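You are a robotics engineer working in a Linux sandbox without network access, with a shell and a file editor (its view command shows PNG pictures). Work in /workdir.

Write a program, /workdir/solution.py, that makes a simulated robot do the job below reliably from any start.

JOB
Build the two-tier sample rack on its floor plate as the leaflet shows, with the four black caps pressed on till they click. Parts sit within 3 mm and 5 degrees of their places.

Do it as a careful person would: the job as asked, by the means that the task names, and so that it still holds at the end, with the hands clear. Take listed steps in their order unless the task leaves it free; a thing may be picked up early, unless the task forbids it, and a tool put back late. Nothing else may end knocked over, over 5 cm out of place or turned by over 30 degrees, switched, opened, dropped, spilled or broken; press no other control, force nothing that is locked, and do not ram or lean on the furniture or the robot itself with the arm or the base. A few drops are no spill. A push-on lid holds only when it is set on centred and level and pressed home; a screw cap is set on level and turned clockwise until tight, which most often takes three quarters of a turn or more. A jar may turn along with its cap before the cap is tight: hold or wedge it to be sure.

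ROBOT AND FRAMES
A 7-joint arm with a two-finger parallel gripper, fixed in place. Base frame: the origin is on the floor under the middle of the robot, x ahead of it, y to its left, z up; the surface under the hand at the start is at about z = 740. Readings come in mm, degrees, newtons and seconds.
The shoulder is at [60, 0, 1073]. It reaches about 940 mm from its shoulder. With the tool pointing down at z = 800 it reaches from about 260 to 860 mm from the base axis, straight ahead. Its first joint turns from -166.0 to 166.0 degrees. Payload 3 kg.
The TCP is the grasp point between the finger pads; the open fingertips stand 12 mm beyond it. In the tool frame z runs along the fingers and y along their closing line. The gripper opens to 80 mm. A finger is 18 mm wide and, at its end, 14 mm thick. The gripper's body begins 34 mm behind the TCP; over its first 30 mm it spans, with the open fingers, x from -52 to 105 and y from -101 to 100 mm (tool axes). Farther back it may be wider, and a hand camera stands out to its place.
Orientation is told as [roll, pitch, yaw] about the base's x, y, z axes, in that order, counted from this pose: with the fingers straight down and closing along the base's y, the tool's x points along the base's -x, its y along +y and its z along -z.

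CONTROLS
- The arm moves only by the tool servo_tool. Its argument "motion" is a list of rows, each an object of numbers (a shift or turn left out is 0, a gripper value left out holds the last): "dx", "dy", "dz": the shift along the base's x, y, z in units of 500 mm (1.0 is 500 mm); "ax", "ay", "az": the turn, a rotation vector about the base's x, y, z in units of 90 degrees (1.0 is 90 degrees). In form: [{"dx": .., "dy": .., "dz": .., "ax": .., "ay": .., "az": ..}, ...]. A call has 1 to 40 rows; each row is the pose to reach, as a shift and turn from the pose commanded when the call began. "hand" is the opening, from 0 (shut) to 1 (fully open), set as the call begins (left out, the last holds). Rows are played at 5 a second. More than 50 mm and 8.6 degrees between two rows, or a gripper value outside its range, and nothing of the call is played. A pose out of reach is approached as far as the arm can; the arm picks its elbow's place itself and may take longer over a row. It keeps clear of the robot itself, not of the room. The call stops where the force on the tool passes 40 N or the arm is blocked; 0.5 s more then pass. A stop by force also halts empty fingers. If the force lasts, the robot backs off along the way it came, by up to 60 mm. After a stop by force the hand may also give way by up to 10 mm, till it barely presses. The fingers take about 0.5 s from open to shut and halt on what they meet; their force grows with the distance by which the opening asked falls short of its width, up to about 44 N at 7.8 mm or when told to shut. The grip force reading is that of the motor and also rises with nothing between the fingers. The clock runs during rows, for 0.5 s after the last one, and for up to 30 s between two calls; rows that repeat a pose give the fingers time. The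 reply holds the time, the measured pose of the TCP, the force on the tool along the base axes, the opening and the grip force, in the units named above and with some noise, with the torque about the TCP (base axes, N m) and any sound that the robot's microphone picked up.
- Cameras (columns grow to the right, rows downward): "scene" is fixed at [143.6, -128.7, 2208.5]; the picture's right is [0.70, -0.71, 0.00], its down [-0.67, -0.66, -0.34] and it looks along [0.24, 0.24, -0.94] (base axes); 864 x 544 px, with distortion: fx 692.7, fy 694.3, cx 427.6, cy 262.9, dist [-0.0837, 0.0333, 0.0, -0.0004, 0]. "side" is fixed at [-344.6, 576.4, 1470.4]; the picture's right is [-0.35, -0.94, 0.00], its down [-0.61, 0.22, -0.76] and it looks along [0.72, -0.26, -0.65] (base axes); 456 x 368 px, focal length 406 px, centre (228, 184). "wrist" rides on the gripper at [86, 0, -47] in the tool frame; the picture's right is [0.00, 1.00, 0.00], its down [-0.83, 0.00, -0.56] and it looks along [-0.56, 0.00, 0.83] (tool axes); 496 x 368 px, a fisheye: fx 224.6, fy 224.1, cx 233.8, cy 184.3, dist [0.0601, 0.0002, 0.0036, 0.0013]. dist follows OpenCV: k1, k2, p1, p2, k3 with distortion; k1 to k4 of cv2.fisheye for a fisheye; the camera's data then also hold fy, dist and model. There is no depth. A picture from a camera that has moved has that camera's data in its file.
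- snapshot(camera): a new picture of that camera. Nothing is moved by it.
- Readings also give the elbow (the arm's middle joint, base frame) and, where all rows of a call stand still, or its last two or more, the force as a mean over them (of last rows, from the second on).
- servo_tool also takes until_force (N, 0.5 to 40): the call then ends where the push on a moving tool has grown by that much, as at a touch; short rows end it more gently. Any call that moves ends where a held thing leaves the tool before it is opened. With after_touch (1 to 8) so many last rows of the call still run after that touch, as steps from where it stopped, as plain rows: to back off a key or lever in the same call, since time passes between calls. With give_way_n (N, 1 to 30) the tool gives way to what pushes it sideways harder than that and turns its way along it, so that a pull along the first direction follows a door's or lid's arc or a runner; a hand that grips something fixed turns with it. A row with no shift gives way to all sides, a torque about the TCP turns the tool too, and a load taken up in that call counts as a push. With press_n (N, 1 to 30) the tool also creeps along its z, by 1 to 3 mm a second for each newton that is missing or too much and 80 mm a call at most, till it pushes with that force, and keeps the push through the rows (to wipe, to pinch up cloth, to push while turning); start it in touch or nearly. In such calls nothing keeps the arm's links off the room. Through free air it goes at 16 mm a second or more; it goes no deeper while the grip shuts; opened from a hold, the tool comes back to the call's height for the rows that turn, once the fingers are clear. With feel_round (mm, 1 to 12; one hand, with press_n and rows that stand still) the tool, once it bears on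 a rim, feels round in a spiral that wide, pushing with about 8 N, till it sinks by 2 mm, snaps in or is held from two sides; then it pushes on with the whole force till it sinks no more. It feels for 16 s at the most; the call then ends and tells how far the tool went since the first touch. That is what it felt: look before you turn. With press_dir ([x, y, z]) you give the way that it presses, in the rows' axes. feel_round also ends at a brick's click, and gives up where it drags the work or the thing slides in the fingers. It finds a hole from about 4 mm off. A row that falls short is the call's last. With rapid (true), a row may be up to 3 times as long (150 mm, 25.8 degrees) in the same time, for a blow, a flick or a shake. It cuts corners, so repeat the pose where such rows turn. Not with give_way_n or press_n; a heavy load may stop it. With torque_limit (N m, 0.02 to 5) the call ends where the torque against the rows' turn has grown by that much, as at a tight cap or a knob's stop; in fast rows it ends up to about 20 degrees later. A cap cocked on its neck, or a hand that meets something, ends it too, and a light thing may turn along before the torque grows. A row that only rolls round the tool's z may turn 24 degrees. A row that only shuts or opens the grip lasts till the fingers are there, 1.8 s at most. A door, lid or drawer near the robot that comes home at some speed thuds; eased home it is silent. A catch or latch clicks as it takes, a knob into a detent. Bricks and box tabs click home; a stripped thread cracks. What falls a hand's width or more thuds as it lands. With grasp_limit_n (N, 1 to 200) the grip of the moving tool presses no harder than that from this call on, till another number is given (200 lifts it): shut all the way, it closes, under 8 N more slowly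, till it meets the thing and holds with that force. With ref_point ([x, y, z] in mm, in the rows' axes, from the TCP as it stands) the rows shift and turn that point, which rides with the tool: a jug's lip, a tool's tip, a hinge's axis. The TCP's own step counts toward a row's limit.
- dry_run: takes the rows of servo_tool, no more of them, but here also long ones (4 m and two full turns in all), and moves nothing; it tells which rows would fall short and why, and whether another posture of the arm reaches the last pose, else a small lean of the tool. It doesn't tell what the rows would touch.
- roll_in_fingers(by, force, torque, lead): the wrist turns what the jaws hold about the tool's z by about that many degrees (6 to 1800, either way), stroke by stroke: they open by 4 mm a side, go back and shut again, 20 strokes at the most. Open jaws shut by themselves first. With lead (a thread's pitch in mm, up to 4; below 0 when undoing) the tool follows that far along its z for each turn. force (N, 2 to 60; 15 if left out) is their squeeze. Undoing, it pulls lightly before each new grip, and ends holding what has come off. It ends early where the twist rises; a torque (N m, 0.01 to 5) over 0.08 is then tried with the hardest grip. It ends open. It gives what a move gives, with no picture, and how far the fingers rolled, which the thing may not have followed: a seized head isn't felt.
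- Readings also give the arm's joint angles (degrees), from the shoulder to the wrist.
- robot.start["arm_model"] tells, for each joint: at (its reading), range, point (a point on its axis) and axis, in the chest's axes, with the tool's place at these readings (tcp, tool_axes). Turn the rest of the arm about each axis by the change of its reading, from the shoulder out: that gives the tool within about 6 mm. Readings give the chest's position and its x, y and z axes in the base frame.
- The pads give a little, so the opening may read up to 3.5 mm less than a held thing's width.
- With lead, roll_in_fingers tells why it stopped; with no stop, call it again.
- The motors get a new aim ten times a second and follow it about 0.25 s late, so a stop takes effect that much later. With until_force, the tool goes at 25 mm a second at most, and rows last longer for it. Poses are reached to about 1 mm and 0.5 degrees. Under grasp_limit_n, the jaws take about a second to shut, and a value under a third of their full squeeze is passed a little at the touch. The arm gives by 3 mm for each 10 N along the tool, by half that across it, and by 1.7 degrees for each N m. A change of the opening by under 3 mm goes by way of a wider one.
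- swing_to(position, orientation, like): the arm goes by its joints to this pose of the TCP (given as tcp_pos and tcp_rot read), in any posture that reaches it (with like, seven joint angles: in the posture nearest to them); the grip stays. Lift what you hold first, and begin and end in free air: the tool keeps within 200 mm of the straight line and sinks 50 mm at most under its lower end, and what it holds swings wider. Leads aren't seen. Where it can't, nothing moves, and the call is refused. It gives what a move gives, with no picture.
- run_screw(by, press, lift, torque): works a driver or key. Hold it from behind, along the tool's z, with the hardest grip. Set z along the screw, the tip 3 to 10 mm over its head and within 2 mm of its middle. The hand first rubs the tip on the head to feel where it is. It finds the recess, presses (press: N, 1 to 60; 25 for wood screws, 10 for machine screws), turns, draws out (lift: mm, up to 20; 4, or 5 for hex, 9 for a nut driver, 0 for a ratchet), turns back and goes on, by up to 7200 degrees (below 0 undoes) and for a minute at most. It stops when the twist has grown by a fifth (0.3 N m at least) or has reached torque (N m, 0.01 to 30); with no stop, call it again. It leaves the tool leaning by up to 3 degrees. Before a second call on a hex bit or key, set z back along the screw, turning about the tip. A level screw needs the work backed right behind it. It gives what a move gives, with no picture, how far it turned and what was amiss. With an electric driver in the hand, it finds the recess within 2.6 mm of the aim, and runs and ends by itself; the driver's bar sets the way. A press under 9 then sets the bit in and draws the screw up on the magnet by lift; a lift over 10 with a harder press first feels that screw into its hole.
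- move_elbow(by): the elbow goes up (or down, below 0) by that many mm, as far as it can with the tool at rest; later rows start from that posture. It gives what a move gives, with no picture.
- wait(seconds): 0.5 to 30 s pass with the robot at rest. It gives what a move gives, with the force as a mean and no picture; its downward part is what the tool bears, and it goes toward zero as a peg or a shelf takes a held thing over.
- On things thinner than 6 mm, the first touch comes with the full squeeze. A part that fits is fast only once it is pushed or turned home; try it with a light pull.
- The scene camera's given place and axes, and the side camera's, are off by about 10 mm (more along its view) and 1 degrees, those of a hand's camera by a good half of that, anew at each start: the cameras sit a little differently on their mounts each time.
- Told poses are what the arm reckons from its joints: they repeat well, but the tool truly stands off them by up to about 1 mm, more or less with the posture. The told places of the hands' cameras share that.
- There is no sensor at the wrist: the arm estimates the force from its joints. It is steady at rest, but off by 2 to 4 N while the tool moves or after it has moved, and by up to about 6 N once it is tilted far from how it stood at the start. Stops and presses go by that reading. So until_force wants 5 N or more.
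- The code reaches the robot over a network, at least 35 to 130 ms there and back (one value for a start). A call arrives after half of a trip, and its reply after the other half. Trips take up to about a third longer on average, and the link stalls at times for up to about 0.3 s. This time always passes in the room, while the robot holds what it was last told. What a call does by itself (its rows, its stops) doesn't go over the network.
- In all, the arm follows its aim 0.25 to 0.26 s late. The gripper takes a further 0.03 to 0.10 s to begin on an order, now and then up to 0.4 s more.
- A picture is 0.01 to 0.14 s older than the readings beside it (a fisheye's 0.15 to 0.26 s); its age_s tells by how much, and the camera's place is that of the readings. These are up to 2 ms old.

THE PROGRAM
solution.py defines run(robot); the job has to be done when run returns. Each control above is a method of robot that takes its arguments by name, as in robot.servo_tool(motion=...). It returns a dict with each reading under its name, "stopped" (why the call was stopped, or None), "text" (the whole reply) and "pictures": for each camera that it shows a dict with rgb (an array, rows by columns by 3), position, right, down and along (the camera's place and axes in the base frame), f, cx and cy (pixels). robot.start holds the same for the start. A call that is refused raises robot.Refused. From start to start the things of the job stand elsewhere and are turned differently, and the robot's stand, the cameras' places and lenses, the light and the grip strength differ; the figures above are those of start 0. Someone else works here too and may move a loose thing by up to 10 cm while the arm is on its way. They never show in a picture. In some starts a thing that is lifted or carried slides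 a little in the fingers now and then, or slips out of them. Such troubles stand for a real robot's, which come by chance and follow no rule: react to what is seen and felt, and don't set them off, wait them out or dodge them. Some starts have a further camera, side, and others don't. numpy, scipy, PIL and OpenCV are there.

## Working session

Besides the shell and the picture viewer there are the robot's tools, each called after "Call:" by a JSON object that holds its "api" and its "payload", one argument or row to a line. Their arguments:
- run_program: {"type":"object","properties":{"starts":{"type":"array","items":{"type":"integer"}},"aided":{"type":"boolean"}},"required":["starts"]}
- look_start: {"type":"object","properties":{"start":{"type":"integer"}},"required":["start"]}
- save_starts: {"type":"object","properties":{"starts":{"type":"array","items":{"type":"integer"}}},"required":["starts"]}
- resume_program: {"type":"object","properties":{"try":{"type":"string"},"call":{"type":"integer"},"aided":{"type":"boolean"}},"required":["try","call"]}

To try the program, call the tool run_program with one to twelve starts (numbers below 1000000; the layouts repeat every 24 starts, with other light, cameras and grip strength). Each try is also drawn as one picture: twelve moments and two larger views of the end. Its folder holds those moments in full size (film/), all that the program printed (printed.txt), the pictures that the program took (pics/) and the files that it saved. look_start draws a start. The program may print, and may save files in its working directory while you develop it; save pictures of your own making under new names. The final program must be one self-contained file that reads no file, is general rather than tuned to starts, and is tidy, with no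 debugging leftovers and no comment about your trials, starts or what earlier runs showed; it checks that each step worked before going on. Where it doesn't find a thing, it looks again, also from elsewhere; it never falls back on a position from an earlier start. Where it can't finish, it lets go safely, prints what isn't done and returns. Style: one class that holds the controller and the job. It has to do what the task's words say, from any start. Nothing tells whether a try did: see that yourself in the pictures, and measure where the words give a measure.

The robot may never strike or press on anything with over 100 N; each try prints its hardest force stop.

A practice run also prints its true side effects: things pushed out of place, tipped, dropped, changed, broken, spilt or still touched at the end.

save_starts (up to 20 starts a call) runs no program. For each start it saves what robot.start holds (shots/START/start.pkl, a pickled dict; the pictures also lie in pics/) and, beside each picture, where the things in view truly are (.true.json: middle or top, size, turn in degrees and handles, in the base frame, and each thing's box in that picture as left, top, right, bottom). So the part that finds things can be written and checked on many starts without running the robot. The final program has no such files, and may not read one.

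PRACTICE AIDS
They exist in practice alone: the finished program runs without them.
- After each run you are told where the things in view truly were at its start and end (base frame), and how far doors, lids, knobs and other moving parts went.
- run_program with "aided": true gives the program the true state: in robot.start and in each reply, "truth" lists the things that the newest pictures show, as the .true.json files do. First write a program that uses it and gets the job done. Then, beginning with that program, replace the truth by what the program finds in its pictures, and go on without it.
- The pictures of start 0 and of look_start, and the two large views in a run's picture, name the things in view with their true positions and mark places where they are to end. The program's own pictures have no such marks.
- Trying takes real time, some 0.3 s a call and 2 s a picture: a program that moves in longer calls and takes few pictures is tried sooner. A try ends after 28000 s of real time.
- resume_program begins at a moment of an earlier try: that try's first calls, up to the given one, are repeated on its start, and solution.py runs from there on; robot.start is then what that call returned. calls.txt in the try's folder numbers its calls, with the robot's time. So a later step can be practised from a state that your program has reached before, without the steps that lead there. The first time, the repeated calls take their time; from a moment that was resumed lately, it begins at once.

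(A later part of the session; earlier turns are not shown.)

```bash
cd /workdir && python3 - <<'P'
import ast,re
src=open('solution.py').read()
t=ast.parse(src)
defs=[n.name for n in ast.walk(t) if isinstance(n,ast.FunctionDef)]
consts=[x.id for n in t.body if isinstance(n,ast.Assign) for tg in n.targets for x in ast.walk(tg) if isinstance(x,ast.Name)]
imps=[(a.asname or a.name) for n in t.body if isinstance(n,(ast.Import,ast.ImportFrom)) for a in n.names]
for d in defs+consts+imps:
    if len(re.findall(r'\b'+d+r'\b',src))<2: print('unused',d)
attrs=set(re.findall(r'self\.(\w+)',src))
sets=set(x.attr for x in ast.walk(t) if isinstance(x,ast.Attribute) and isinstance(x.ctx,ast.Store))
print('undefined attrs',[a for a in attrs if a not in sets and a not in defs])
P
grep -n '#' solution.py | head -70; sed -n 1,6p solution.py; sed -n '2095,2162p' solution.py
```

```text
unused run
unused __init__
undefined attrs []
20:# ---------------------------------------------------------------- poses
89:# ---------------------------------------------------------------- shapes
173:# ---------------------------------------------------------------- the kit and the hand
252:# The turns in which a thing can come to rest; in the first it is upright.
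259:# Turns all round, for a part that has fallen against other things.
306:# ---------------------------------------------------------------- pictures
404:# ---------------------------------------------------------------- fitting shapes to pictures
522:# ---------------------------------------------------------------- finding things
525:# The support from which a thing counts as seen.
847:# ---------------------------------------------------------------- the arm
853:# The last stretch of the way to a part, which the hand goes along its fingers.
941:# ---------------------------------------------------------------- room
944:# Points on a bar's top and underside, as a finger would fit between its edges.
995:# ---------------------------------------------------------------- grasps
998:# The turns in which a part is set down on its way to standing upright, the last stage first.
999:# A cap that is set on its edge and a bar that is set on its end tip over to upright.
1183:# ---------------------------------------------------------------- routes
1238:# ---------------------------------------------------------------- the job
1264:# How far over its place a part hangs clear of the rack, and where it enters its guides.
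1267:# How far off its place a part may be seen, and how far over it it may be felt, and still be home.
1269:# How many parts are in when a tier is complete, and how far off their places its bars may then be left.
1272:# The frames look alike, but only two have spigots that latch a cap. On those, a cap rests this far over home
1273:# till it is pressed.
1275:# How many actions may pass without a further part being built in, and how many of them a setback counts for.
1293:    # ------------------------------------------------------------ what is known
1346:    # ------------------------------------------------------------ moving
1429:    # ------------------------------------------------------------ seeing
1580:    # ------------------------------------------------------------ handling
1870:    # ------------------------------------------------------------ getting at parts
1989:    # ------------------------------------------------------------ the steps
"""Builds the two-tier sample rack on its floor plate.

Parts are found by fitting their shapes to pictures of the wrist camera. Lengths are in mm,
angles in degrees, and poses are 4 x 4 matrices in the base frame unless told otherwise.
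"""
import re
        for _ in range(2):
            bars = self.bars_off_centre()
            if not bars:
                return
            for bar, on_plate in bars:
                self.shift_home(bar, self.plate.pose @ on_plate)

    def clear_hand(self):
        """Sets a held part down on a free spot, and draws the hand clear."""
        if self.held:
            self.move([shift(0, 0, 20) @ self.tool], 5, 0)
            self.set_down(self.resting_place())
        else:
            with suppress(RuntimeError):
                self.move([into_reach(self.tool @ shift(0, 0, -40), 190)], 10, 0)
        with suppress(RuntimeError):
            self.move([self.raised(self.tool)], 20, 0)
        self.right_elbow()

    def recover(self):
        """Frees the hand and looks at where the trouble was."""
        focus = self.focus
        self.clear_hand()
        if self.clutter is not None:
            self.look_around(focus)
            self.search(self.rack_middle())

    def work(self):
        """Does the next thing that the job needs. True once the rack stands and is checked."""
        if self.clutter is None:
            self.survey()
            self.focus = self.holder.pose[:3, 3]
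            self.search(self.focus)
        self.adopt()
        done = min(self.open_places(), default=len(PLACES))
        if done in self.tiers_to_true:
            self.tiers_to_true.remove(done)
            self.true_up()
        if self.open_places():
            self.advance(self.open_places()[0])
            return False
        self.review(self.look_at_rack(), self.built(), self.rack_middle())
        self.adopt()
        return not self.open_places()

    def build(self):
        fewest, troubled = len(PLACES), False
        while self.patience > 0:
            try:
                if troubled:
                    self.recover()
                if self.work():
                    print('The rack is built.')
                    return
                troubled, self.patience = False, self.patience - 1
            except Exception as setback:
                print(f'Setback: {setback}.')
                troubled, self.patience = True, self.patience - SETBACK
            if len(self.open_places()) < fewest:
                fewest, self.patience = len(self.open_places()), PATIENCE
        with suppress(Exception):
            self.clear_hand()
        left = Counter(PLACES[number][0] for number in self.open_places())
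        print('Not done:', ', '.join(f'{count} x {kind}' for kind, count in left.items()) or 'the last check')


def run(robot):
    RackBuilder(robot).build()
```

Call:
{"api": "run_program", "payload": {
  "starts": [1047,1048,1049,1050,1051,1052],
  "aided": false
}}

```text
start 1047: the program ran to its end; ended at 1528 s after 691 calls; force stops 0; side effects: none; picture: runs/045_start1047/film.png
truly, at the start (base frame, mm): rack floor plate middle [537.0, -109.0, 756.0], turned -95.0 degrees; end frame middle [430.0, 297.0, 800.0], turned -89.0 degrees; end frame middle [493.0, 162.0, 808.0], turned -139.0 degrees; rack beam middle [693.0, -34.0, 751.0], turned 81.0 degrees; rack beam middle [396.0, -256.0, 751.0], turned -100.0 degrees; deck bar middle [683.0, -327.0, 748.0], turned 27.0 degrees; deck bar middle [679.0, -501.0, 748.0], turned -53.0 degrees; deck bar middle [418.0, -539.0, 748.0], turned 35.0 degrees; end frame middle [669.0, 319.0, 800.0], turned 9.0 degrees; end frame middle [557.0, 402.0, 800.0], turned 132.0 degrees; rack beam middle [346.0, -7.0, 751.0], turned 89.0 degrees; rack beam middle [308.0, -268.0, 751.0], turned 73.0 degrees; deck bar middle [505.0, -345.0, 748.0], turned -167.0 degrees; deck bar middle [552.0, -496.0, 748.0], turned 99.0 degrees; deck bar middle [655.0, -616.0, 748.0], turned 143.0 degrees; guard bollard middle [413.0, 69.0, 763.0], turned -130.0 degrees
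truly, at the end (base frame, mm): rack floor plate middle [537.0, -109.0, 756.0], turned -95.0 degrees; end frame middle [538.0, -213.0, 811.0], turned 85.0 degrees; end frame middle [556.0, -7.0, 811.0], turned -95.0 degrees; rack beam middle [597.0, -115.0, 930.0], turned 85.0 degrees; rack beam middle [596.0, -115.0, 830.0], turned -95.0 degrees; deck bar middle [552.0, -52.0, 831.0], turned 85.0 degrees; deck bar middle [552.0, -53.0, 931.0], turned -95.0 degrees; deck bar middle [541.0, -168.0, 831.0], turned 85.0 degrees; end frame middle [556.0, -7.0, 911.0], turned -95.0 degrees; end frame middle [538.0, -213.0, 911.0], turned 85.0 degrees; rack beam middle [497.0, -105.0, 830.0], turned 85.0 degrees; rack beam middle [497.0, -106.0, 930.0], turned -94.0 degrees; deck bar middle [547.0, -110.0, 831.0], turned -95.0 degrees; deck bar middle [546.0, -110.0, 931.0], turned 86.0 degrees; deck bar middle [745.0, -653.0, 748.0], turned 128.0 degrees; guard bollard middle [477.0, 7.0, 774.0], turned -147.0 degrees
Setback: a bar slipped out of the fingers.
Setback: a beam slipped out of the fingers.
Setback: no bar can be got at.
Setback: no bar can be got at.
Setback: no bar can be got at.
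Setback: no bar can be got at.
Setback: no bar can be got at.
Setback: no bar can be got at.
Setback: no bar can be got at.
Setback: no bar can be got at.
Setback: no bar can be got at.
Setback: no bar can be got at.
Setback: no bar can be got at.
Setback: no bar can be got at.
Setback: no bar can be got at.
Setback: no bar can be got at.
Setback: no bar can be got at.
Not done: 1 x bar, 4 x cap

start 1048: the program ran to its end; ended at 1888 s after 888 calls; force stops 0; side effects: none; picture: runs/045_start1048/film.png
truly, at the start (base frame, mm): rack floor plate middle [640.0, -50.0, 756.0], turned -90.0 degrees; end frame middle [644.0, 129.0, 808.0], turned 96.0 degrees; end frame middle [816.0, 230.0, 808.0], turned -57.0 degrees; rack beam middle [409.0, 59.0, 751.0], turned -89.0 degrees; rack beam middle [498.0, -225.0, 751.0], turned -93.0 degrees; deck bar middle [610.0, -419.0, 748.0], turned -122.0 degrees; deck bar middle [629.0, -281.0, 748.0], turned -75.0 degrees; deck bar middle [755.0, -448.0, 748.0], turned -58.0 degrees; end frame middle [640.0, 214.0, 808.0], turned -61.0 degrees; end frame middle [627.0, 411.0, 807.0], turned 2.0 degrees; rack beam middle [462.0, 41.0, 751.0], turned -96.0 degrees; rack beam middle [436.0, -186.0, 751.0], turned -96.0 degrees; deck bar middle [782.0, -195.0, 748.0], turned 175.0 degrees; deck bar middle [651.0, -591.0, 748.0], turned 61.0 degrees; deck bar middle [450.0, -399.0, 748.0], turned 133.0 degrees; guard bollard middle [493.0, 329.0, 763.0], turned -70.0 degrees
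truly, at the end (base frame, mm): rack floor plate middle [640.0, -50.0, 756.0], turned -90.0 degrees; end frame middle [651.0, -153.0, 811.0], turned 90.0 degrees; end frame middle [650.0, 54.0, 811.0], turned -90.0 degrees; rack beam middle [600.0, -50.0, 830.0], turned -90.0 degrees; rack beam middle [701.0, -49.0, 830.0], turned -90.0 degrees; deck bar middle [649.0, 8.0, 931.0], turned -90.0 degrees; deck bar middle [649.0, -107.0, 931.0], turned -89.0 degrees; deck bar middle [651.0, -107.0, 831.0], turned -90.0 degrees; end frame middle [650.0, -154.0, 911.0], turned 90.0 degrees; end frame middle [650.0, 54.0, 911.0], turned -90.0 degrees; rack beam middle [700.0, -50.0, 930.0], turned -90.0 degrees; rack beam middle [601.0, -50.0, 930.0], turned 90.0 degrees; deck bar middle [649.0, -50.0, 931.0], turned 91.0 degrees; deck bar middle [651.0, 8.0, 831.0], turned 90.0 degrees; deck bar middle [650.0, -50.0, 831.0], turned 90.0 degrees; guard bollard middle [571.0, -160.0, 774.0], turned 17.0 degrees
Setback: a bollard slipped out of the fingers.
Setback: a beam slipped out of the fingers.
Setback: the fingers did not get round a beam.
Setback: the fingers did not get round a beam.
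Setback: the fingers did not get round a beam.
Setback: a bar slipped out of the fingers.
Setback: a frame slipped out of the fingers.
Setback: a beam is not where it was.
The rack is built.

start 1049: the program ran to its end; ended at 1190 s after 617 calls; force stops 0; side effects: none; picture: runs/045_start1049/film.png
truly, at the start (base frame, mm): rack floor plate middle [543.0, -162.0, 756.0], turned -93.0 degrees; end frame middle [565.0, 65.0, 815.0], turned -90.0 degrees; end frame middle [658.0, 89.0, 800.0], turned -6.0 degrees; rack beam middle [474.0, 13.0, 751.0], turned 178.0 degrees; rack beam middle [416.0, -252.0, 751.0], turned -97.0 degrees; deck bar middle [577.0, -359.0, 748.0], turned -70.0 degrees; deck bar middle [706.0, -470.0, 748.0], turned 39.0 degrees; deck bar middle [586.0, -466.0, 748.0], turned -75.0 degrees; end frame middle [518.0, 335.0, 800.0], turned -139.0 degrees; end frame middle [492.0, 157.0, 808.0], turned -51.0 degrees; rack beam middle [317.0, -64.0, 751.0], turned 91.0 degrees; rack beam middle [335.0, -370.0, 751.0], turned 75.0 degrees; deck bar middle [575.0, -594.0, 748.0], turned -110.0 degrees; deck bar middle [379.0, -620.0, 748.0], turned 91.0 degrees; deck bar middle [461.0, -454.0, 748.0], turned 11.0 degrees; guard bollard middle [728.0, 140.0, 763.0], turned -96.0 degrees
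truly, at the end (base frame, mm): rack floor plate middle [543.0, -162.0, 756.0], turned -93.0 degrees; end frame middle [559.0, -60.0, 811.0], turned -94.0 degrees; end frame middle [547.0, -265.0, 811.0], turned 87.0 degrees; rack beam middle [603.0, -166.0, 930.0], turned 87.0 degrees; rack beam middle [504.0, -160.0, 830.0], turned -93.0 degrees; deck bar middle [551.0, -221.0, 831.0], turned -93.0 degrees; deck bar middle [553.0, -163.0, 931.0], turned 87.0 degrees; deck bar middle [557.0, -105.0, 831.0], turned -93.0 degrees; end frame middle [547.0, -265.0, 911.0], turned 87.0 degrees; end frame middle [559.0, -60.0, 911.0], turned -93.0 degrees; rack beam middle [502.0, -160.0, 930.0], turned 87.0 degrees; rack beam middle [604.0, -166.0, 830.0], turned 87.0 degrees; deck bar middle [549.0, -220.0, 931.0], turned -93.0 degrees; deck bar middle [556.0, -105.0, 931.0], turned 87.0 degrees; deck bar middle [554.0, -163.0, 831.0], turned 87.0 degrees; guard bollard middle [467.0, -267.0, 774.0], turned -125.0 degrees
The rack is built.

start 1050: the program ran to its end; ended at 1091 s after 578 calls; force stops 0; side effects: none; picture: runs/045_start1050/film.png
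truly, at the start (base frame, mm): rack floor plate middle [587.0, 278.0, 756.0], turned -47.0 degrees; end frame middle [420.0, 429.0, 815.0], turned -48.0 degrees; end frame middle [378.0, 475.0, 815.0], turned -48.0 degrees; rack beam middle [395.0, 232.0, 751.0], turned -58.0 degrees; rack beam middle [531.0, 29.0, 751.0], turned -54.0 degrees; deck bar middle [734.0, 76.0, 748.0], turned -41.0 degrees; deck bar middle [748.0, -155.0, 748.0], turned -16.0 degrees; deck bar middle [922.0, 7.0, 748.0], turned 28.0 degrees; end frame middle [218.0, 538.0, 808.0], turned 57.0 degrees; end frame middle [311.0, 621.0, 808.0], turned -36.0 degrees; rack beam middle [334.0, 181.0, 751.0], turned 133.0 degrees; rack beam middle [571.0, -72.0, 751.0], turned -45.0 degrees; deck bar middle [760.0, 10.0, 748.0], turned -58.0 degrees; deck bar middle [831.0, -74.0, 748.0], turned -127.0 degrees; deck bar middle [881.0, -218.0, 748.0], turned -80.0 degrees; guard bollard middle [260.0, 288.0, 763.0], turned -158.0 degrees
truly, at the end (base frame, mm): rack floor plate middle [587.0, 278.0, 756.0], turned -47.0 degrees; end frame middle [523.0, 360.0, 811.0], turned -46.0 degrees; end frame middle [665.0, 210.0, 811.0], turned 134.0 degrees; rack beam middle [631.0, 320.0, 830.0], turned -46.0 degrees; rack beam middle [631.0, 319.0, 930.0], turned -47.0 degrees; deck bar middle [554.0, 327.0, 931.0], turned -46.0 degrees; deck bar middle [593.0, 285.0, 831.0], turned -47.0 degrees; deck bar middle [635.0, 243.0, 831.0], turned 133.0 degrees; end frame middle [666.0, 210.0, 911.0], turned 134.0 degrees; end frame middle [523.0, 359.0, 911.0], turned -46.0 degrees; rack beam middle [557.0, 251.0, 830.0], turned 134.0 degrees; rack beam middle [559.0, 250.0, 930.0], turned -46.0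 degrees; deck bar middle [594.0, 285.0, 931.0], turned -46.0 degrees; deck bar middle [555.0, 327.0, 831.0], turned -47.0 degrees; deck bar middle [634.0, 242.0, 931.0], turned -46.0 degrees; guard bollard middle [460.0, 310.0, 774.0], turned -179.0 degrees
The rack is built.

start 1051: the program ran to its end; ended at 1028 s after 527 calls; force stops 0; side effects: none; picture: runs/045_start1051/film.png
truly, at the start (base frame, mm): rack floor plate middle [558.0, -68.0, 756.0], turned 94.0 degrees; end frame middle [515.0, 165.0, 815.0], turned -90.0 degrees; end frame middle [515.0, 227.0, 815.0], turned -90.0 degrees; rack beam middle [368.0, 142.0, 751.0], turned -86.0 degrees; rack beam middle [354.0, -139.0, 751.0], turned -89.0 degrees; deck bar middle [427.0, -288.0, 748.0], turned 178.0 degrees; deck bar middle [542.0, -258.0, 748.0], turned -102.0 degrees; deck bar middle [687.0, -401.0, 748.0], turned -126.0 degrees; end frame middle [515.0, 289.0, 815.0], turned -90.0 degrees; end frame middle [420.0, 425.0, 800.0], turned 117.0 degrees; rack beam middle [285.0, 191.0, 751.0], turned -88.0 degrees; rack beam middle [315.0, -73.0, 751.0], turned -90.0 degrees; deck bar middle [323.0, -296.0, 748.0], turned 92.0 degrees; deck bar middle [388.0, -432.0, 748.0], turned 161.0 degrees; deck bar middle [411.0, -574.0, 748.0], turned 115.0 degrees; guard bollard middle [421.0, 41.0, 763.0], turned -105.0 degrees
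truly, at the end (base frame, mm): rack floor plate middle [558.0, -68.0, 756.0], turned 94.0 degrees; end frame middle [555.0, -172.0, 811.0], turned 94.0 degrees; end frame middle [541.0, 34.0, 811.0], turned -86.0 degrees; rack beam middle [498.0, -73.0, 830.0], turned -86.0 degrees; rack beam middle [497.0, -73.0, 930.0], turned -86.0 degrees; deck bar middle [547.0, -70.0, 831.0], turned -85.0 degrees; deck bar middle [552.0, -127.0, 831.0], turned -85.0 degrees; deck bar middle [548.0, -69.0, 931.0], turned -85.0 degrees; end frame middle [541.0, 33.0, 911.0], turned -86.0 degrees; end frame middle [554.0, -173.0, 911.0], turned 94.0 degrees; rack beam middle [598.0, -65.0, 830.0], turned -86.0 degrees; rack beam middle [597.0, -66.0, 930.0], turned -86.0 degrees; deck bar middle [544.0, -12.0, 831.0], turned 94.0 degrees; deck bar middle [544.0, -11.0, 931.0], turned -86.0 degrees; deck bar middle [552.0, -126.0, 931.0], turned 94.0 degrees; guard bollard middle [635.0, -173.0, 774.0], turned -115.0 degrees
The rack is built.

start 1052: the program ran to its end; ended at 1007 s after 534 calls; force stops 0; side effects: none; picture: runs/045_start1052/film.png
truly, at the start (base frame, mm): rack floor plate middle [529.0, -82.0, 756.0], turned -91.0 degrees; end frame middle [521.0, 105.0, 815.0], turned -87.0 degrees; end frame middle [347.0, 231.0, 800.0], turned 77.0 degrees; rack beam middle [352.0, -5.0, 751.0], turned -95.0 degrees; rack beam middle [310.0, -199.0, 751.0], turned -89.0 degrees; deck bar middle [501.0, -269.0, 748.0], turned 82.0 degrees; deck bar middle [561.0, -339.0, 748.0], turned -100.0 degrees; deck bar middle [318.0, -377.0, 748.0], turned 162.0 degrees; end frame middle [320.0, 314.0, 800.0], turned 92.0 degrees; end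 frame middle [568.0, 382.0, 808.0], turned -10.0 degrees; rack beam middle [280.0, 38.0, 751.0], turned 78.0 degrees; rack beam middle [252.0, -241.0, 751.0], turned -85.0 degrees; deck bar middle [392.0, -445.0, 748.0], turned -13.0 degrees; deck bar middle [584.0, -522.0, 748.0], turned 109.0 degrees; deck bar middle [300.0, -545.0, 748.0], turned -29.0 degrees; guard bollard middle [519.0, 388.0, 763.0], turned -83.0 degrees
truly, at the end (base frame, mm): rack floor plate middle [529.0, -82.0, 756.0], turned -91.0 degrees; end frame middle [541.0, 21.0, 811.0], turned -91.0 degrees; end frame middle [538.0, -186.0, 811.0], turned 89.0 degrees; rack beam middle [489.0, -82.0, 830.0], turned -91.0 degrees; rack beam middle [589.0, -83.0, 830.0], turned -91.0 degrees; deck bar middle [540.0, -24.0, 831.0], turned 89.0 degrees; deck bar middle [539.0, -82.0, 831.0], turned -91.0 degrees; deck bar middle [538.0, -140.0, 931.0], turned -91.0 degrees; end frame middle [537.0, -186.0, 911.0], turned 89.0 degrees; end frame middle [541.0, 21.0, 911.0], turned -91.0 degrees; rack beam middle [490.0, -83.0, 930.0], turned 89.0 degrees; rack beam middle [589.0, -84.0, 930.0], turned -91.0 degrees; deck bar middle [540.0, -82.0, 931.0], turned 89.0 degrees; deck bar middle [539.0, -140.0, 831.0], turned 89.0 degrees; deck bar middle [540.0, -24.0, 931.0], turned 89.0 degrees; guard bollard middle [457.0, -190.0, 774.0], turned -135.0 degrees
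The rack is built.
```

```bash
cd /workdir && ls runs/045_start1047 && ls runs/045_start1047/pics | wc -l && tail -150 runs/045_start1047/calls.txt | cut -c1-170 | head -60; cat fin.py; sed -n '/^def fingertips_on/,/^# ---.*routes/p' solution.py; sed -n '/# --* getting at parts/,/# --* the steps/p' solution.py
```

```text
calls.txt
film
film.png
pics
printed.txt
solution.py
364
542 1146.0 s snapshot
543 1159.6 s servo_tool
544 1160.4 s servo_tool
545 1164.7 s servo_tool
546 1168.9 s servo_tool
547 1170.3 s servo_tool
548 1170.3 s snapshot
549 1173.6 s servo_tool
550 1173.6 s snapshot
551 1175.6 s servo_tool
552 1175.6 s snapshot
553 1178.9 s servo_tool
554 1179.0 s snapshot
555 1182.3 s servo_tool
556 1182.3 s snapshot
557 1195.3 s servo_tool
558 1196.1 s servo_tool
559 1200.5 s servo_tool
560 1203.5 s servo_tool
561 1203.6 s snapshot
562 1206.8 s servo_tool
563 1206.9 s snapshot
564 1208.7 s servo_tool
565 1208.8 s snapshot
566 1212.1 s servo_tool
567 1212.1 s snapshot
568 1215.4 s servo_tool
569 1215.4 s snapshot
570 1227.3 s servo_tool
571 1228.1 s servo_tool
572 1232.7 s servo_tool
573 1235.7 s servo_tool
574 1235.7 s snapshot
575 1239.0 s servo_tool
576 1239.0 s snapshot
577 1240.9 s servo_tool
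578 1241.0 s snapshot
579 1244.2 s servo_tool
580 1244.3 s snapshot
581 1247.5 s servo_tool
582 1247.6 s snapshot
583 1259.5 s servo_tool
584 1260.2 s servo_tool
585 1264.5 s servo_tool
586 1268.6 s servo_tool
587 1270.0 s servo_tool
588 1270.1 s snapshot
589 1273.3 s servo_tool
590 1273.4 s snapshot
591 1275.2 s servo_tool
592 1275.4 s snapshot
593 1278.6 s servo_tool
594 1278.7 s snapshot
595 1282.0 s servo_tool
596 1282.1 s snapshot
597 1294.6 s servo_tool
598 1295.4 s servo_tool
599 1299.8 s servo_tool
600 1302.8 s servo_tool
601 1302.9 s snapshot
# replay helpers for runs of the final build (pics only)
from dev import *
import dev,json,os
dev.LOG=sys.stdout
def pic(run,n):
    d=json.load(open(f'/workdir/runs/{run}/pics/{n:03d}_wrist.json'));d['rgb']=cv2.imread(f'/workdir/runs/{run}/pics/{n:03d}_wrist.png')[:,:,::-1].copy();return d
def nums(run): return sorted(int(os.path.basename(f).split('_')[0]) for f in glob.glob(f'/workdir/runs/{run}/pics/*_wrist.json'))
class Replay(RackBuilder):
    def __init__(s,run):
        s.run=run;s.queue=nums(run)[1:];p=pic(run,0);s.lens,s.mount=make_lens(p),np.eye(4)
        s.camera=shift(86,0,-47);s.camera[:3,:3]=DOWN[:3,:3].T@camera_pose(p)[:3,:3]
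        s.camera[:3,:3]=camera_pose(dict(right=[0,1,0],down=[-.83,0,-.56],along=[-.56,0,.83],position=[0,0,0]))[:3,:3]
        s.things, s.lost = [], [make_thing(kind, np.eye(4)) for kind in Counter(KIT).elements()]
        s.plate=s.holder=s.bench=s.clutter=s.held=None;s.tried=[];s.rounds=0;s.reading={'time':0,'width':80}
        P={'wrist':p}
        for c in('scene','side'):
            f=f'/workdir/runs/{run}/pics/000_{c}'
            if os.path.exists(f+'.json'): P[c]={**json.load(open(f+'.json')),'rgb':cv2.imread(f+'.png')[:,:,::-1].copy()}
        s.robot=SimpleNamespace(start={'pictures':P})
    def view(s,n,margin=5,width=80):
        p=pic(s.run,n);v=make_view(p,s.lens,camera_pose(p)@s.mount,clear_of_hand(s.lens,s.camera@s.mount,width,margin));v.raw=p['rgb'];return v
    def look_from(s,poses,margin=5): return [s.view(s.queue.pop(0),margin) for _ in poses]
def surveyed(run):
    f=f'/tmp/{run}.pkl';b=Replay(run)
    if os.path.exists(f): b.__dict__.update(pickle.load(open(f,'rb')))
    else: b.survey();pickle.dump({k:v for k,v in b.__dict__.items() if k!='robot'},open(f,'wb'))
    return b
def at(b,n,width=80):
    T=camera_pose(pic(b.run,n))@inverse(b.camera)
    b.reading={'time':n,'width':width,'tcp_pos':T[:3,3],'tcp_rot':Rotation.from_matrix((T@DOWN)[:3,:3]).as_euler('xyz',degrees=True)};return T
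def prebuild(b,k):
    for i in range(k):
        t=b.loose(PLACES[i][0])[0];t.pose=b.plate.pose@PLACES[i][1];t.place=i
def fingertips_on(point):
    """Tool poses, leaning and facing every way, that set the tips of the shut fingers on a point."""
    tools = []
    for aside, inward, yaw in product((0, -20, 20), (0, -20, 20, -30, 30, -38, -43, -48), range(0, 360, 30)):
        tool = from_polar(0, heading(point - SHOULDER), 0, aside, inward, yaw)
        tips = apply(tool, box((-9, 9), (-14, 14), [12]))
        if abs(tool[2, 1]) < 0.2:
            tools.append(shift(*point - tips[tips[:, 2] < tips[:, 2].min() + 1].mean(0)) @ tool)
    return np.array(tools)


def touch_point(shape, pose):
    """The point on top of a part at which to drag it: its middle, or its near side where that is hardly in reach."""
    half, inward = 0.6 * (shape.corners.max(0) - shape.middle), apply(inverse(pose), SHOULDER) - shape.middle
    point = apply(pose, shape.middle + np.clip(inward, -half, half) * (norm(inward) > 940))
    return point + UP * (200 - cast(shape, pose, point + 200 * UP, -UP[None])[0].clip(0, 200))


def plan_drag(kind, pose, bodies, tried, accept):
    """The tool's first and last pose to draw a flat part under the fingertips to where it can be lifted, or None."""
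    def usable(tools):
        costs = pose_costs(tools, tried)[0]
        return (tools[n] for n in np.argsort(costs) if costs[n] < np.inf and hand_room(tools[n], 0, around) > 3)

    def strokes(pull):
        for most, start in product((1, 25), starts):
            alike = np.trace(tools[:, :3, :3] @ start[:3, :3].T, axis1=1, axis2=2) > 1 + 2 * np.cos(np.radians(most))
            yield from ((start, end) for end in usable(shift(*pull) @ tools[alike]))

    shape, around, plans = SHAPES[kind], obstacles(bodies), []
    top = touch_point(shape, pose)
    if kind == 'frame' or top[2] > BENCH_Z + 40:
        return None
    tools = fingertips_on(top)
    starts = list(usable(tools))
    for length in (25, 50, 80, 120, 170):
        for way in range(0, 360, 30):
            pull = turn(0, 0, way)[:3, 0] * length
            path = [shift(*pull * share + 3 * UP) @ pose for share in np.linspace(0, 1, length // 10)[1:]]
            stroke = accept(path[-1]) and room(shape, path, around) > 1.5 and next(strokes(pull), None)
            lift = stroke and plan_lift(kind, shift(*pull) @ pose, bodies)
            if lift:
                plans.append((lift.cost + strain(stroke[0]) + length / 50, stroke))
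        if any(cost < strain(starts[0]) + length / 30 for cost, _ in plans):
            break
    return min(plans, key=lambda plan: plan[0], default=(None, None))[1]


# ---------------------------------------------------------------- routes
    # ------------------------------------------------------------ getting at parts

    def free_spots(self, thing, count):
        """Places on the bench, the best first, where a part would lie freely and within easy reach."""
        others = [other for other in self.things if other is not thing]
        points = [apply(other.pose, SHAPES[other.kind].points[::4]) for other in others]
        tall = [own for own, other in zip(points, others) if other.kind in ('plate', 'frame', 'leaflet')]
        spots = ground_grid(self.plate.pose[:3, 3], 640, BENCH_Z)[::4, ::4].reshape(-1, 3)
        size, radius = SHAPES[thing.kind].radius, norm(spots[:, :2] - SHOULDER[:2])
        gaps = [cKDTree(np.vstack(group)[:, :2]).query(spots[:, :2])[0] for group in (points + [self.clutter], tall)]
        spare = np.min([gaps[0] - max(size, 35), gaps[1] - 130, inside_by(self.bench, spots) - size - 60,
                        radius - 340, 700 - radius], axis=0)
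        chosen = []
        for _ in range(count):
            chosen.append(spots[spare.argmax()])
            spare[norm(spots - chosen[-1]) < 70] = -np.inf
        return chosen

    def resting_place(self):
        """A pose on the bench for the held part: one in which it can rest, or else turned as it is held."""
        kind, spots, above = self.held.kind, self.free_spots(self.held, 6), shift(0, 0, 10)
        rests, as_held = sum(STAGES[kind], []), shift(*-self.held.pose[:3, 3]) @ self.held.pose
        poses = [pose for some, turns in ((spots[:2], rests), (spots[2:], rests), (spots, [as_held]))
                 for pose in self.easiest(above, on_bench(kind, some, turns))]
        return next((pose for pose in poses if self.can_let_go(above @ pose)), poses[0])

    def plan_aside(self, thing, *ignored):
        bodies = self.bodies(thing, *ignored)
        if not is_covered(thing.kind, thing.pose, bodies):
            return plan_aside(thing.kind, thing.pose, self.free_spots(thing, 6), bodies, self.tried)
        return None

    def plan_drag(self, thing, *ignored):
        def is_free(pose):
            points = apply(pose, SHAPES[thing.kind].points[::4])
            gap = norm(points[:, None] - self.clutter).min(initial=np.inf)
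            return inside_by(self.bench, points).min() > 30 and gap > 20

        bodies = self.bodies(thing, *ignored)
        if not is_covered(thing.kind, thing.pose, bodies):
            return plan_drag(thing.kind, thing.pose, bodies, self.tried, is_free)
        return None

    def look_closer(self, thing):
        """Finds out from near by how a part lies. False where it is upright or that has been done."""
        if thing.seen_closely or tilt(thing.pose) < 15:
            return False
        self.forget(thing)
        self.look_around(middle_of(thing))
        return True

    def put_aside(self, thing):
        """Moves a part to a free spot, and turns it toward upright. False where the hand can't get at it."""
        plan = self.plan_aside(thing)
        if not plan:
            return False
        touched = [other for other in all_but(self.loose() + self.built(), [thing])
                   if thing.place is None and gap_between(thing, other) < 3]
        self.pick(thing, plan)
        self.set_down(plan.end)
        self.tried = self.tried if tilt(thing.pose) > 15 else []
        if touched:
            self.look_around(middle_of(touched[0]))
        return True

    def drag(self, thing):
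        """Draws a flat part under the shut fingers' tips to where it can be taken. False where that is no help."""
        plan = self.plan_drag(thing)
        if not plan:
            return False
        start, end = plan
        tool = self.approach(thing, start, 0)
        if not self.move([tool @ shift(0, 0, -25), shift(0, 0, 6) @ tool], 5, 0, until_force=10):
            raise RuntimeError(f'the hand met something over a {thing.kind}')
        self.move([shift(0, 0, -4) @ tool], 2, 0, until_force=5)
        before, stroke = self.tool[:2, 3], np.r_[(end - start)[:3, 3], turn_between(start, end)]
        self.servo(np.outer(np.linspace(0, 1, 31), stroke), press_n=7, press_dir=[0, 0, -1])
        thing.pose = shift(*self.tool[:2, 3] - before) @ thing.pose
        self.move([shift(0, 0, 40) @ self.tool], 10, 0)
        self.look_around(middle_of(thing))
        return True

    def unblock(self, planner, thing):
        """Puts aside a loose part for which the planner finds no way to this one. False where there is none."""
        near = [other for other in self.loose() if other is not thing and gap_between(thing, other) < 100]
        if not planner(thing, *near):
            return False
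        near.sort(key=lambda other: (not planner(thing, other), gap_between(thing, other)))
        return any(map(self.put_aside, near))

    def dismantle(self):
        """Takes a part of the latest step out of the rack again. False where that can't be done."""
        parts = sorted(self.built(), key=lambda thing: -thing.place)
        return any(map(self.put_aside, takewhile(lambda thing: thing.kind == parts[0].kind, parts)))

    def dig_out(self, thing):
        """Takes a part out of the rack where the rack keeps the hand from this one."""
        beside = plan_lift(thing.kind, thing.pose, self.bodies(*self.loose()))
        alone = plan_lift(thing.kind, thing.pose, self.bodies(*self.loose(), *self.built()))
        return bool(not beside and (alone or self.lies_on_plate(thing)) and self.dismantle())

    def free(self, things):
        """Does one thing toward having one of these parts upright and easy to take. False where nothing helps."""
        ways = (self.look_closer, self.put_aside, partial(self.unblock, self.plan_aside),
                self.drag, partial(self.unblock, self.plan_drag), self.dig_out)
        return any(way(thing) for way in ways for thing in things)

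    def lies_on_plate(self, thing):
        local = apply(inverse(self.plate.pose) @ thing.pose, SHAPES[thing.kind].points)
        return (abs(local[:, :2]) < (130, 82)).all(1).any()

    def is_stray(self, thing, kind, target):
        """Whether a loose part lies on the plate, has fallen over, or is shut in once such a part is at the target."""
        if self.lies_on_plate(thing) or (tilt(thing.pose) > 15 and (thing.kind != 'frame' or kind == 'frame')):
            return True
        beside = plan_lift(thing.kind, thing.pose, self.bodies(*self.loose()) + [(SHAPES[kind], target)])
        alone = plan_lift(thing.kind, thing.pose, self.bodies(*self.loose(), *self.built()))
        return not (beside and alone) or beside.cost > alone.cost + 1.5

    # ------------------------------------------------------------ the steps
```

View /workdir/runs/045_start1047/film.png

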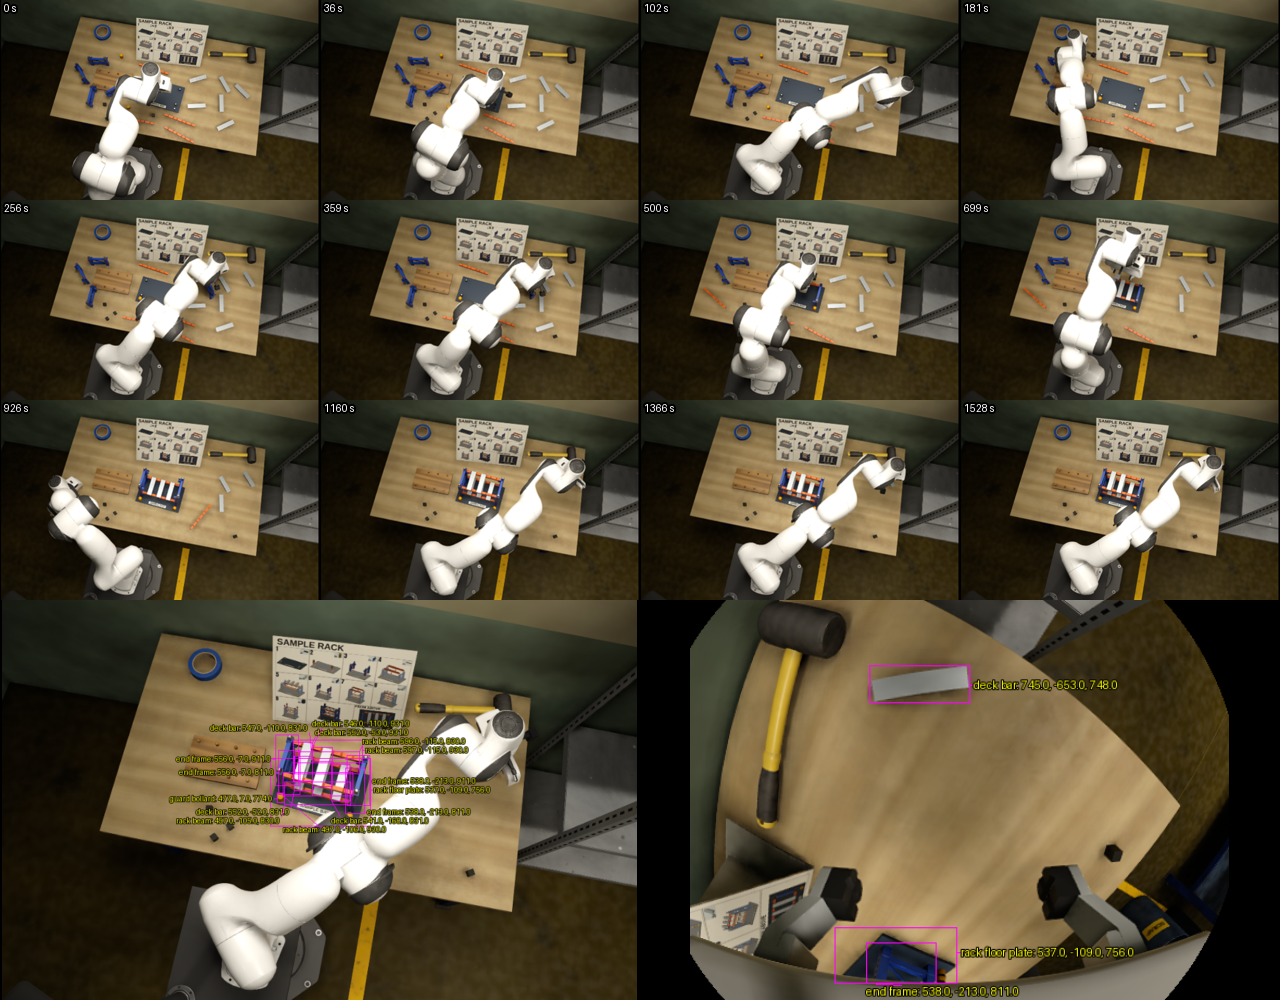

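```bash
cd /workdir && sed -n '/^# ---.* the arm/,/^def fingertips_on/p' solution.py
```

```text
# ---------------------------------------------------------------- the arm

UP, DOWN = np.array([0.0, 0.0, 1.0]), turn(0, 180)
SHOULDER = np.array([60.0, 0.0, 1073.0])
UPPER_ARM, FOREARM, WRIST_BACK, WRIST_ASIDE = 326.6, 392.8, 210.0, 88.0
UPPER_ARM_KINK, FOREARM_KINK, MID_YAW = 14.6, 12.1, 45.0
# The last stretch of the way to a part, which the hand goes along its fingers.
RUN_IN = 45.0


def tool_pose(reading):
    pose = shift(*reading['tcp_pos'])
    pose[:3, :3] = Rotation.from_euler('xyz', reading['tcp_rot'], degrees=True).as_matrix()
    return pose @ DOWN


def polar(tool):
    """A tool pose as seen from the shoulder: radius, bearing, height, two leans and yaw."""
    offset = tool[:2, 3] - SHOULDER[:2]
    local = turn(0, 0, -heading(offset)) @ tool @ DOWN
    lean = unit(np.cross(UP, local[:3, 2])) * tilt(local)
    yaw = wrap(heading((turn(*-lean) @ local)[:3, 0]), posture(tool).twist)
    return np.r_[norm(offset), heading(offset), tool[2, 3], lean[:2], yaw]


def from_polar(radius, bearing, z, lean_aside=0.0, lean_inward=0.0, yaw=0.0):
    return (shift(*SHOULDER[:2]) @ turn(0, 0, bearing) @ shift(radius, 0, z)
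            @ turn(lean_aside, lean_inward) @ turn(0, 0, yaw) @ DOWN)


def span(tools):
    """How near the wrist can be to the shoulder at these tool poses."""
    behind = tools[..., :3, 3] - WRIST_BACK * tools[..., :3, 2] - SHOULDER
    return norm(behind - WRIST_ASIDE * across(behind, tools[..., :3, 2]))


def corner_angle(one, other, opposite):
    """The angle between two sides of a triangle."""
    return np.degrees(np.arccos(np.clip((one ** 2 + other ** 2 - opposite ** 2) / (2 * one * other), -1, 1)))


def posture(tools):
    """With the elbow on top: the wrist as seen from the shoulder, the axes of the forearm and of the wrist's
    hinge, and how far the wrist is bent and the tool twisted."""
    axis = tools[..., :3, 2]
    behind = tools[..., :3, 3] - WRIST_BACK * axis - SHOULDER
    aside = ahead = unit(np.cross(axis, np.cross(UP, behind)))
    for _ in range(3):
        wrist = behind - WRIST_ASIDE * aside
        dip = np.radians(corner_angle(norm(wrist), FOREARM, UPPER_ARM) + FOREARM_KINK)[..., None]
        forearm = np.cos(dip) * unit(wrist) - np.sin(dip) * across(UP, unit(wrist))
        aside = across(forearm + 0.6 * ramp(dot(forearm, axis), 0.8, 0.95)[..., None] * ahead, axis)
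    bend = heading([dot(forearm, axis), dot(forearm, aside) * np.sign(dot(aside, ahead))])
    twist = wrap(heading([-dot(aside, tools[..., :3, 0]), -dot(aside, tools[..., :3, 1])]), MID_YAW)
    return SimpleNamespace(wrist=wrist, forearm=forearm, hinge=np.cross(aside, axis), bend=bend, twist=twist)


def joint_angles(tool):
    arm = posture(tool)
    left = unit(np.cross(UP, arm.wrist))
    upper = heading([arm.wrist[2], norm(arm.wrist[:2])]) - corner_angle(norm(arm.wrist), UPPER_ARM, FOREARM)
    elbow = 180 - corner_angle(UPPER_ARM, FOREARM, norm(arm.wrist)) + UPPER_ARM_KINK + FOREARM_KINK
    roll = heading([left @ arm.hinge, np.cross(left, arm.hinge) @ arm.forearm])
    return np.array([heading(arm.wrist), upper - UPPER_ARM_KINK, 0, elbow, roll, arm.bend, -arm.twist])


def strain(tools):
    """How awkward these tool poses are for the arm; infinite where they are out of reach."""
    arm, length, lean = posture(tools), span(tools), 180 - tilt(tools)
    twist, farthest = abs(arm.twist - MID_YAW), np.maximum(length, span(tools @ shift(0, 0, -RUN_IN)))
    cost = (lean / 30 + 0.3 * ramp(length, 230, 185) + 0.3 * ramp(farthest, 690, 716) + 0.4 * ramp(twist, 120, 158)
            + ramp(lean, 15, 30) * (2 * ramp(arm.bend, 35, 10) + ramp(twist, 120, 158)))
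    possible = (185 < length) & (farthest < 716) & (lean < 62) & (twist < 158) & (arm.bend > np.minimum(lean - 20, 10))
    return np.where(possible & (arm.bend < 170), cost, np.inf)


def into_reach(tool, nearest=220, farthest=712):
    """The pose, moved toward the robot or away from it till it is well within reach."""
    outward = unit(tool[:2, 3] - SHOULDER[:2])
    for _ in range(100):
        length = span(tool)
        if nearest < length < farthest:
            break
        tool = shift(*outward * (4 if length < 400 else -4)) @ tool
    return tool


def arm_balls(tool):
    """The middles and radii of balls that make up the wrist and the forearm, which bulges along the wrist's hinge."""
    arm = posture(tool)
    balls = np.array([(back, 0, 60) for back in (0, 60, 120, 180, 240)] + [(0, 82, 50), (60, 85, 40), (120, 70, 45)])
    return SHOULDER + arm.wrist + balls[:, :2] @ [-arm.forearm, arm.hinge], balls[:, 2]


# ---------------------------------------------------------------- room

AMPLE = 12.0
# Points on a bar's top and underside, as a finger would fit between its edges.
BAR_COVER = np.vstack([box((-4.5, 4.5), range(-54, 55, 4), [16]), box((-4.5, 4.5), range(-40, 41, 4), [0])])


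def obstacles(bodies):
    """The points along the bodies' edges, and the bodies that have wide faces."""
    points = np.vstack([apply(pose, shape.points) for shape, pose in bodies]
                       + [apply(pose, BAR_COVER) for shape, pose in bodies if shape is SHAPES['bar']])
    cells = np.round(points / 2.5).astype(int) @ (1, 2000, 4000000)
    return SimpleNamespace(points=points[np.unique(cells, return_index=True)[1]],
                           boards=[(shape, pose) for shape, pose in bodies if shape.radius > 120])


def near_to(points, corners):
    """Those of the points that lie near the box round the corners."""
    return points[((points > corners.min(0) - AMPLE) & (points < corners.max(0) + AMPLE)).all(1)]


def room(shape, poses, around):
    """About the least gap, up to an ample one, that a shape keeps from the obstacles in these poses."""
    points, gap = near_to(around.points, np.vstack([apply(pose, shape.corners) for pose in poses])), AMPLE
    for pose in poses:
        gap = distance(shape, near_to(apply(inverse(pose), points), shape.corners)).min(initial=gap)
        for board, at in around.boards:
            gap = distance(board, near_to(apply(inverse(at) @ pose, shape.points), board.corners)).min(initial=gap)
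        if gap < 0:
            break
    return gap


def hand_room(tool, opening, around):
    """The least gap that the hand and the arm have at this pose, and the hand as it draws back or rises from there."""
    hand = hand_shape(round(opening))
    if apply(tool, hand.corners)[:, 2].min() < BENCH_Z + 1.5:
        return 0.0
    middles, radii = arm_balls(tool)
    high = around.points[around.points[:, 2] > middles[:, 2].min() - 90]
    gaps = [norm(high[:, None] - middles).min(0, initial=np.inf)]
    gaps += [distance(board, apply(inverse(at), middles)) for board, at in around.boards]
    poses = [tool @ shift(0, 0, -length) for length in (0, 8, 20, 35, 55, 80, 110, 150, 200, 260)]
    poses += [shift(0, 0, length) @ tool for length in (10, 25, 45, 70, 100, 140, 190) if tilt(tool) < 175]
    return min((np.min(gaps, axis=0) - radii).min() - 10, room(hand, poses, around))


def is_covered(kind, pose, bodies):
    """Whether one of the bodies lies over a part."""
    points = apply(pose, SHAPES[kind].points[::2])
    eye = points.mean(0) + 1e5 * UP
    return (cast_all(bodies, eye, unit(points - eye))[0] < norm(points - eye) - 3).mean() > 0.06


# ---------------------------------------------------------------- grasps

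RELEASE = 9.0
# The turns in which a part is set down on its way to standing upright, the last stage first.
# A cap that is set on its edge and a bar that is set on its end tip over to upright.
STAGES = {
    'frame': [[turn()], [turn(0, -90), turn(0, 79)], [turn(90), turn(-90)]],
    'beam': [[turn()], [turn(0, 90)], [turn(90), turn(-90)]],
    'bar': [[turn(), turn(90)], [turn(0, 180)], [turn(0, 90), turn(0, -90)]],
    'bollard': [[turn()], [turn(0, 90)], [turn(0, 180)]],
    'cap': [[turn(), turn(0, 15)], [turn(0, 90), turn(0, 105)], [turn(0, 180)]],
}


def holds(kind):
    """Where the fingers can close on a part: point, closing axis, width and cost (over 1: no hold to build with)."""
    if kind == 'frame':
        return ([((0, y, 89), 0, 12, abs(y) / 80) for y in (0, -12, 12, -24, 24)]
                + [((0, y, z), 2, 14, 1.6) for y, z in ((12, 23.5), (24, 23.5), (-12, 89), (-24, 89))]
                + [((0, y, z), axis, 17.6, 1.2)
                   for y in (-POST_Y, POST_Y) for z in range(10, 96, 6) for axis in (0, 1)])
    if kind == 'beam':
        return ([((x, 0, 12), 1, 12, abs(abs(x) - 20) / 70) for x in range(-60, 61, 20)]
                + [((x, 0, 9), 1, 12, 1.6) for x in (-85, 85)]
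                + [((x, y, 9), 2, 18, 1.2 + abs(x) / 100) for x in (0, -50, 50, -58, 58, -85, 85) for y in (-3, 3)])
    if kind == 'bar':
        sections = (0, 11.5, 0, 26, 0), (0, 6, 0, 26, 1.2), (-4, 8, 2, 16, 1.2), (4, 8, 2, 16, 1.2)
        return [((x, y, z), axis, width, cost + abs(y) / 40)
                for y in (0, -15, 15, -30, 30, -45, 45) for x, z, axis, width, cost in sections]
    if kind == 'bollard':
        return [((0, 0, z), 1, 20, abs(z - 34) / 50) for z in (12, 17, 22, 28, 34)] + [((0, 0, 23), 2, 46, 1.5)]
    return [((0, 0, z), 1, 19, cost) for z, cost in ((21, 0), (15, 1.2), (9, 1.2))] + [((0, 0, 12), 2, 24, 1.5)]


@lru_cache(maxsize=None)
def grasps(kind):
    """The poses of the tool in a part's frame in which it can hold the part, with the openings that fit round it."""
    shape, found = SHAPES[kind], []
    caps = [(SHAPES['cap'], shift(0, y, TIER)) for y in (-POST_Y, POST_Y) if kind == 'frame']
    pad, part = box(np.linspace(-8, 8, 5), [0], np.linspace(-6, 11, 8)), obstacles([(shape, np.eye(4))] + caps)
    ways = product(holds(kind), (0, 180), range(0, 360, 15), range(0, 13, 3))
    for (point, axis, width, cost), flip, lean, back in ways:
        closing = [turn(0, 0, 90), turn(), turn(90)][axis] @ turn(0, 0, flip)
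        pose = shift(*point) @ closing @ turn(0, lean) @ DOWN @ shift(0, 0, -back)
        layers = [pad + (0, side * (width / 2 + depth), 0) for depth in (-1.5, 0.6) for side in (-1, 1)]
        shares = (distance(shape, apply(pose, np.vstack(layers))) < 0).reshape(4, -1).mean(1)
        if shares[:2].min() > 0.2 and not shares[2:].any():
            openings = [wide for wide in (width + 18, width + 10) if room(hand_shape(round(wide)), [pose], part) > 1.5]
            if width + 10 in openings:
                found.append(SimpleNamespace(
                    pose=pose, width=width, openings=openings, exact=cost < 1 and tilt(pose) > 148,
                    cost=cost + back / 30 + ramp(shares[:2].min(), 0.5, 0.1)))
    return found


def on_bench(kind, spots, rests):
    """Poses of a part on these spots of the bench, in these turns and facing every way."""
    shape = SHAPES[kind]
    rests = [rest @ shift(*-shape.middle) for rest in rests]
    return [shift(*spot - UP * apply(rest, shape.corners)[:, 2].min()) @ turn(0, 0, yaw) @ rest
            for spot, rest, yaw in product(spots, rests, range(0, 360, 30))]


def settled(kind, pose):
    """The pose in which a part that is set down on the bench like this comes to rest."""
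    return set_level(kind, pose, 0) if kind == 'cap' else pose


def pose_costs(tools, tried):
    """The strain of tool poses, more for those that were tried before, and their twists."""
    costs, twists = np.full(tools.shape[:-2], np.inf), np.zeros(tools.shape[:-2])
    lowest = (tools[..., 2, :3] @ hand_shape(20).corners.T).min(-1) + tools[..., 2, 3]
    above = (tilt(tools) > 118) & (lowest > BENCH_Z + 2)
    times = sum((abs(tools[above] - pose) < (0.3, 0.3, 0.3, 10)).all((1, 2)) for pose in tried)
    costs[above] = strain(tools[above]) + np.take([0, 0.7, 3, np.inf], times, mode='clip')
    twists[above] = posture(tools[above]).twist
    return costs, twists


def plan_transfer(kind, pose, ends, bodies, tried=(), exact=False, end_cost=lambda end: 0.0):
    """The best way to take a part from its pose and to set it down in one of the ends, or None.

    It is made of a grasp, the tool's pose when it takes the part, the hand's opening before that, and the end.
    """
    options, around = [grasp for grasp in grasps(kind) if grasp.exact or not exact], obstacles(bodies)
    starts, ends = np.array(like_poses(kind, pose)), np.array(ends)
    takes, puts = (poses[:, None] @ [grasp.pose for grasp in options] for poses in (starts, ends))
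    (take_cost, take_twist), (put_cost, put_twist) = pose_costs(takes, tried), pose_costs(puts, tried)
    costs = (np.array([grasp.cost for grasp in options]) + take_cost[:, None] + put_cost
             + (abs(take_twist[:, None] - put_twist) + abs(put_twist - MID_YAW)) / 900 + tilt(ends)[:, None] / 20)
    openings, checked, judged = {}, set(), set()

    def tightness(tool, opening):
        gap = hand_room(tool, opening, around)
        return 1.5 * ramp(gap, AMPLE, 2) ** 2 if gap > 2 else np.inf

    while costs.min() < np.inf:
        start, end, number = np.unravel_index(costs.argmin(), costs.shape)
        grasp = options[number]
        if (start, number) not in openings:
            cost, openings[start, number] = min((tightness(takes[start, number], opening) + 0.1 * rank, opening)
                                                for rank, opening in enumerate(grasp.openings))
            costs[start, :, number] += cost
        elif (end, number) not in checked:
            checked.add((end, number))
            costs[:, end, number] += tightness(puts[end, number], grasp.width + RELEASE)
        elif end not in judged:
            judged.add(end)
            costs[:, end] += end_cost(ends[end])
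        else:
            return SimpleNamespace(grasp=grasp, tool=takes[start, number], opening=openings[start, number],
                                   end=ends[end], cost=costs[start, end, number])
    return None


def plan_aside(kind, pose, spots, bodies, tried=()):
    """A transfer to one of the spots that stands a part upright, or else brings it a stage nearer to that."""
    around, later = obstacles(bodies), []

    def end_cost(end):
        if room(SHAPES[kind], [end], around) < 8:
            return np.inf
        sequel = later and plan_transfer(kind, settled(kind, end), later, bodies)
        return sequel.cost / 2 if sequel else np.inf if later else 0.0

    for rests in STAGES[kind]:
        for some in spots[:2], spots[2:]:
            plan = plan_transfer(kind, pose, on_bench(kind, some, rests), bodies, tried, end_cost=end_cost)
            if plan:
                return plan
        later += on_bench(kind, spots, rests)
    return None


def plan_lift(kind, pose, bodies):
    """The best way just to lift a part out from between the bodies, or None."""
    ends = like_poses(kind, shift(0, 0, 1) @ pose)
    return None if is_covered(kind, pose, bodies) else plan_transfer(kind, pose, ends, bodies)


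def fingertips_on(point):
```

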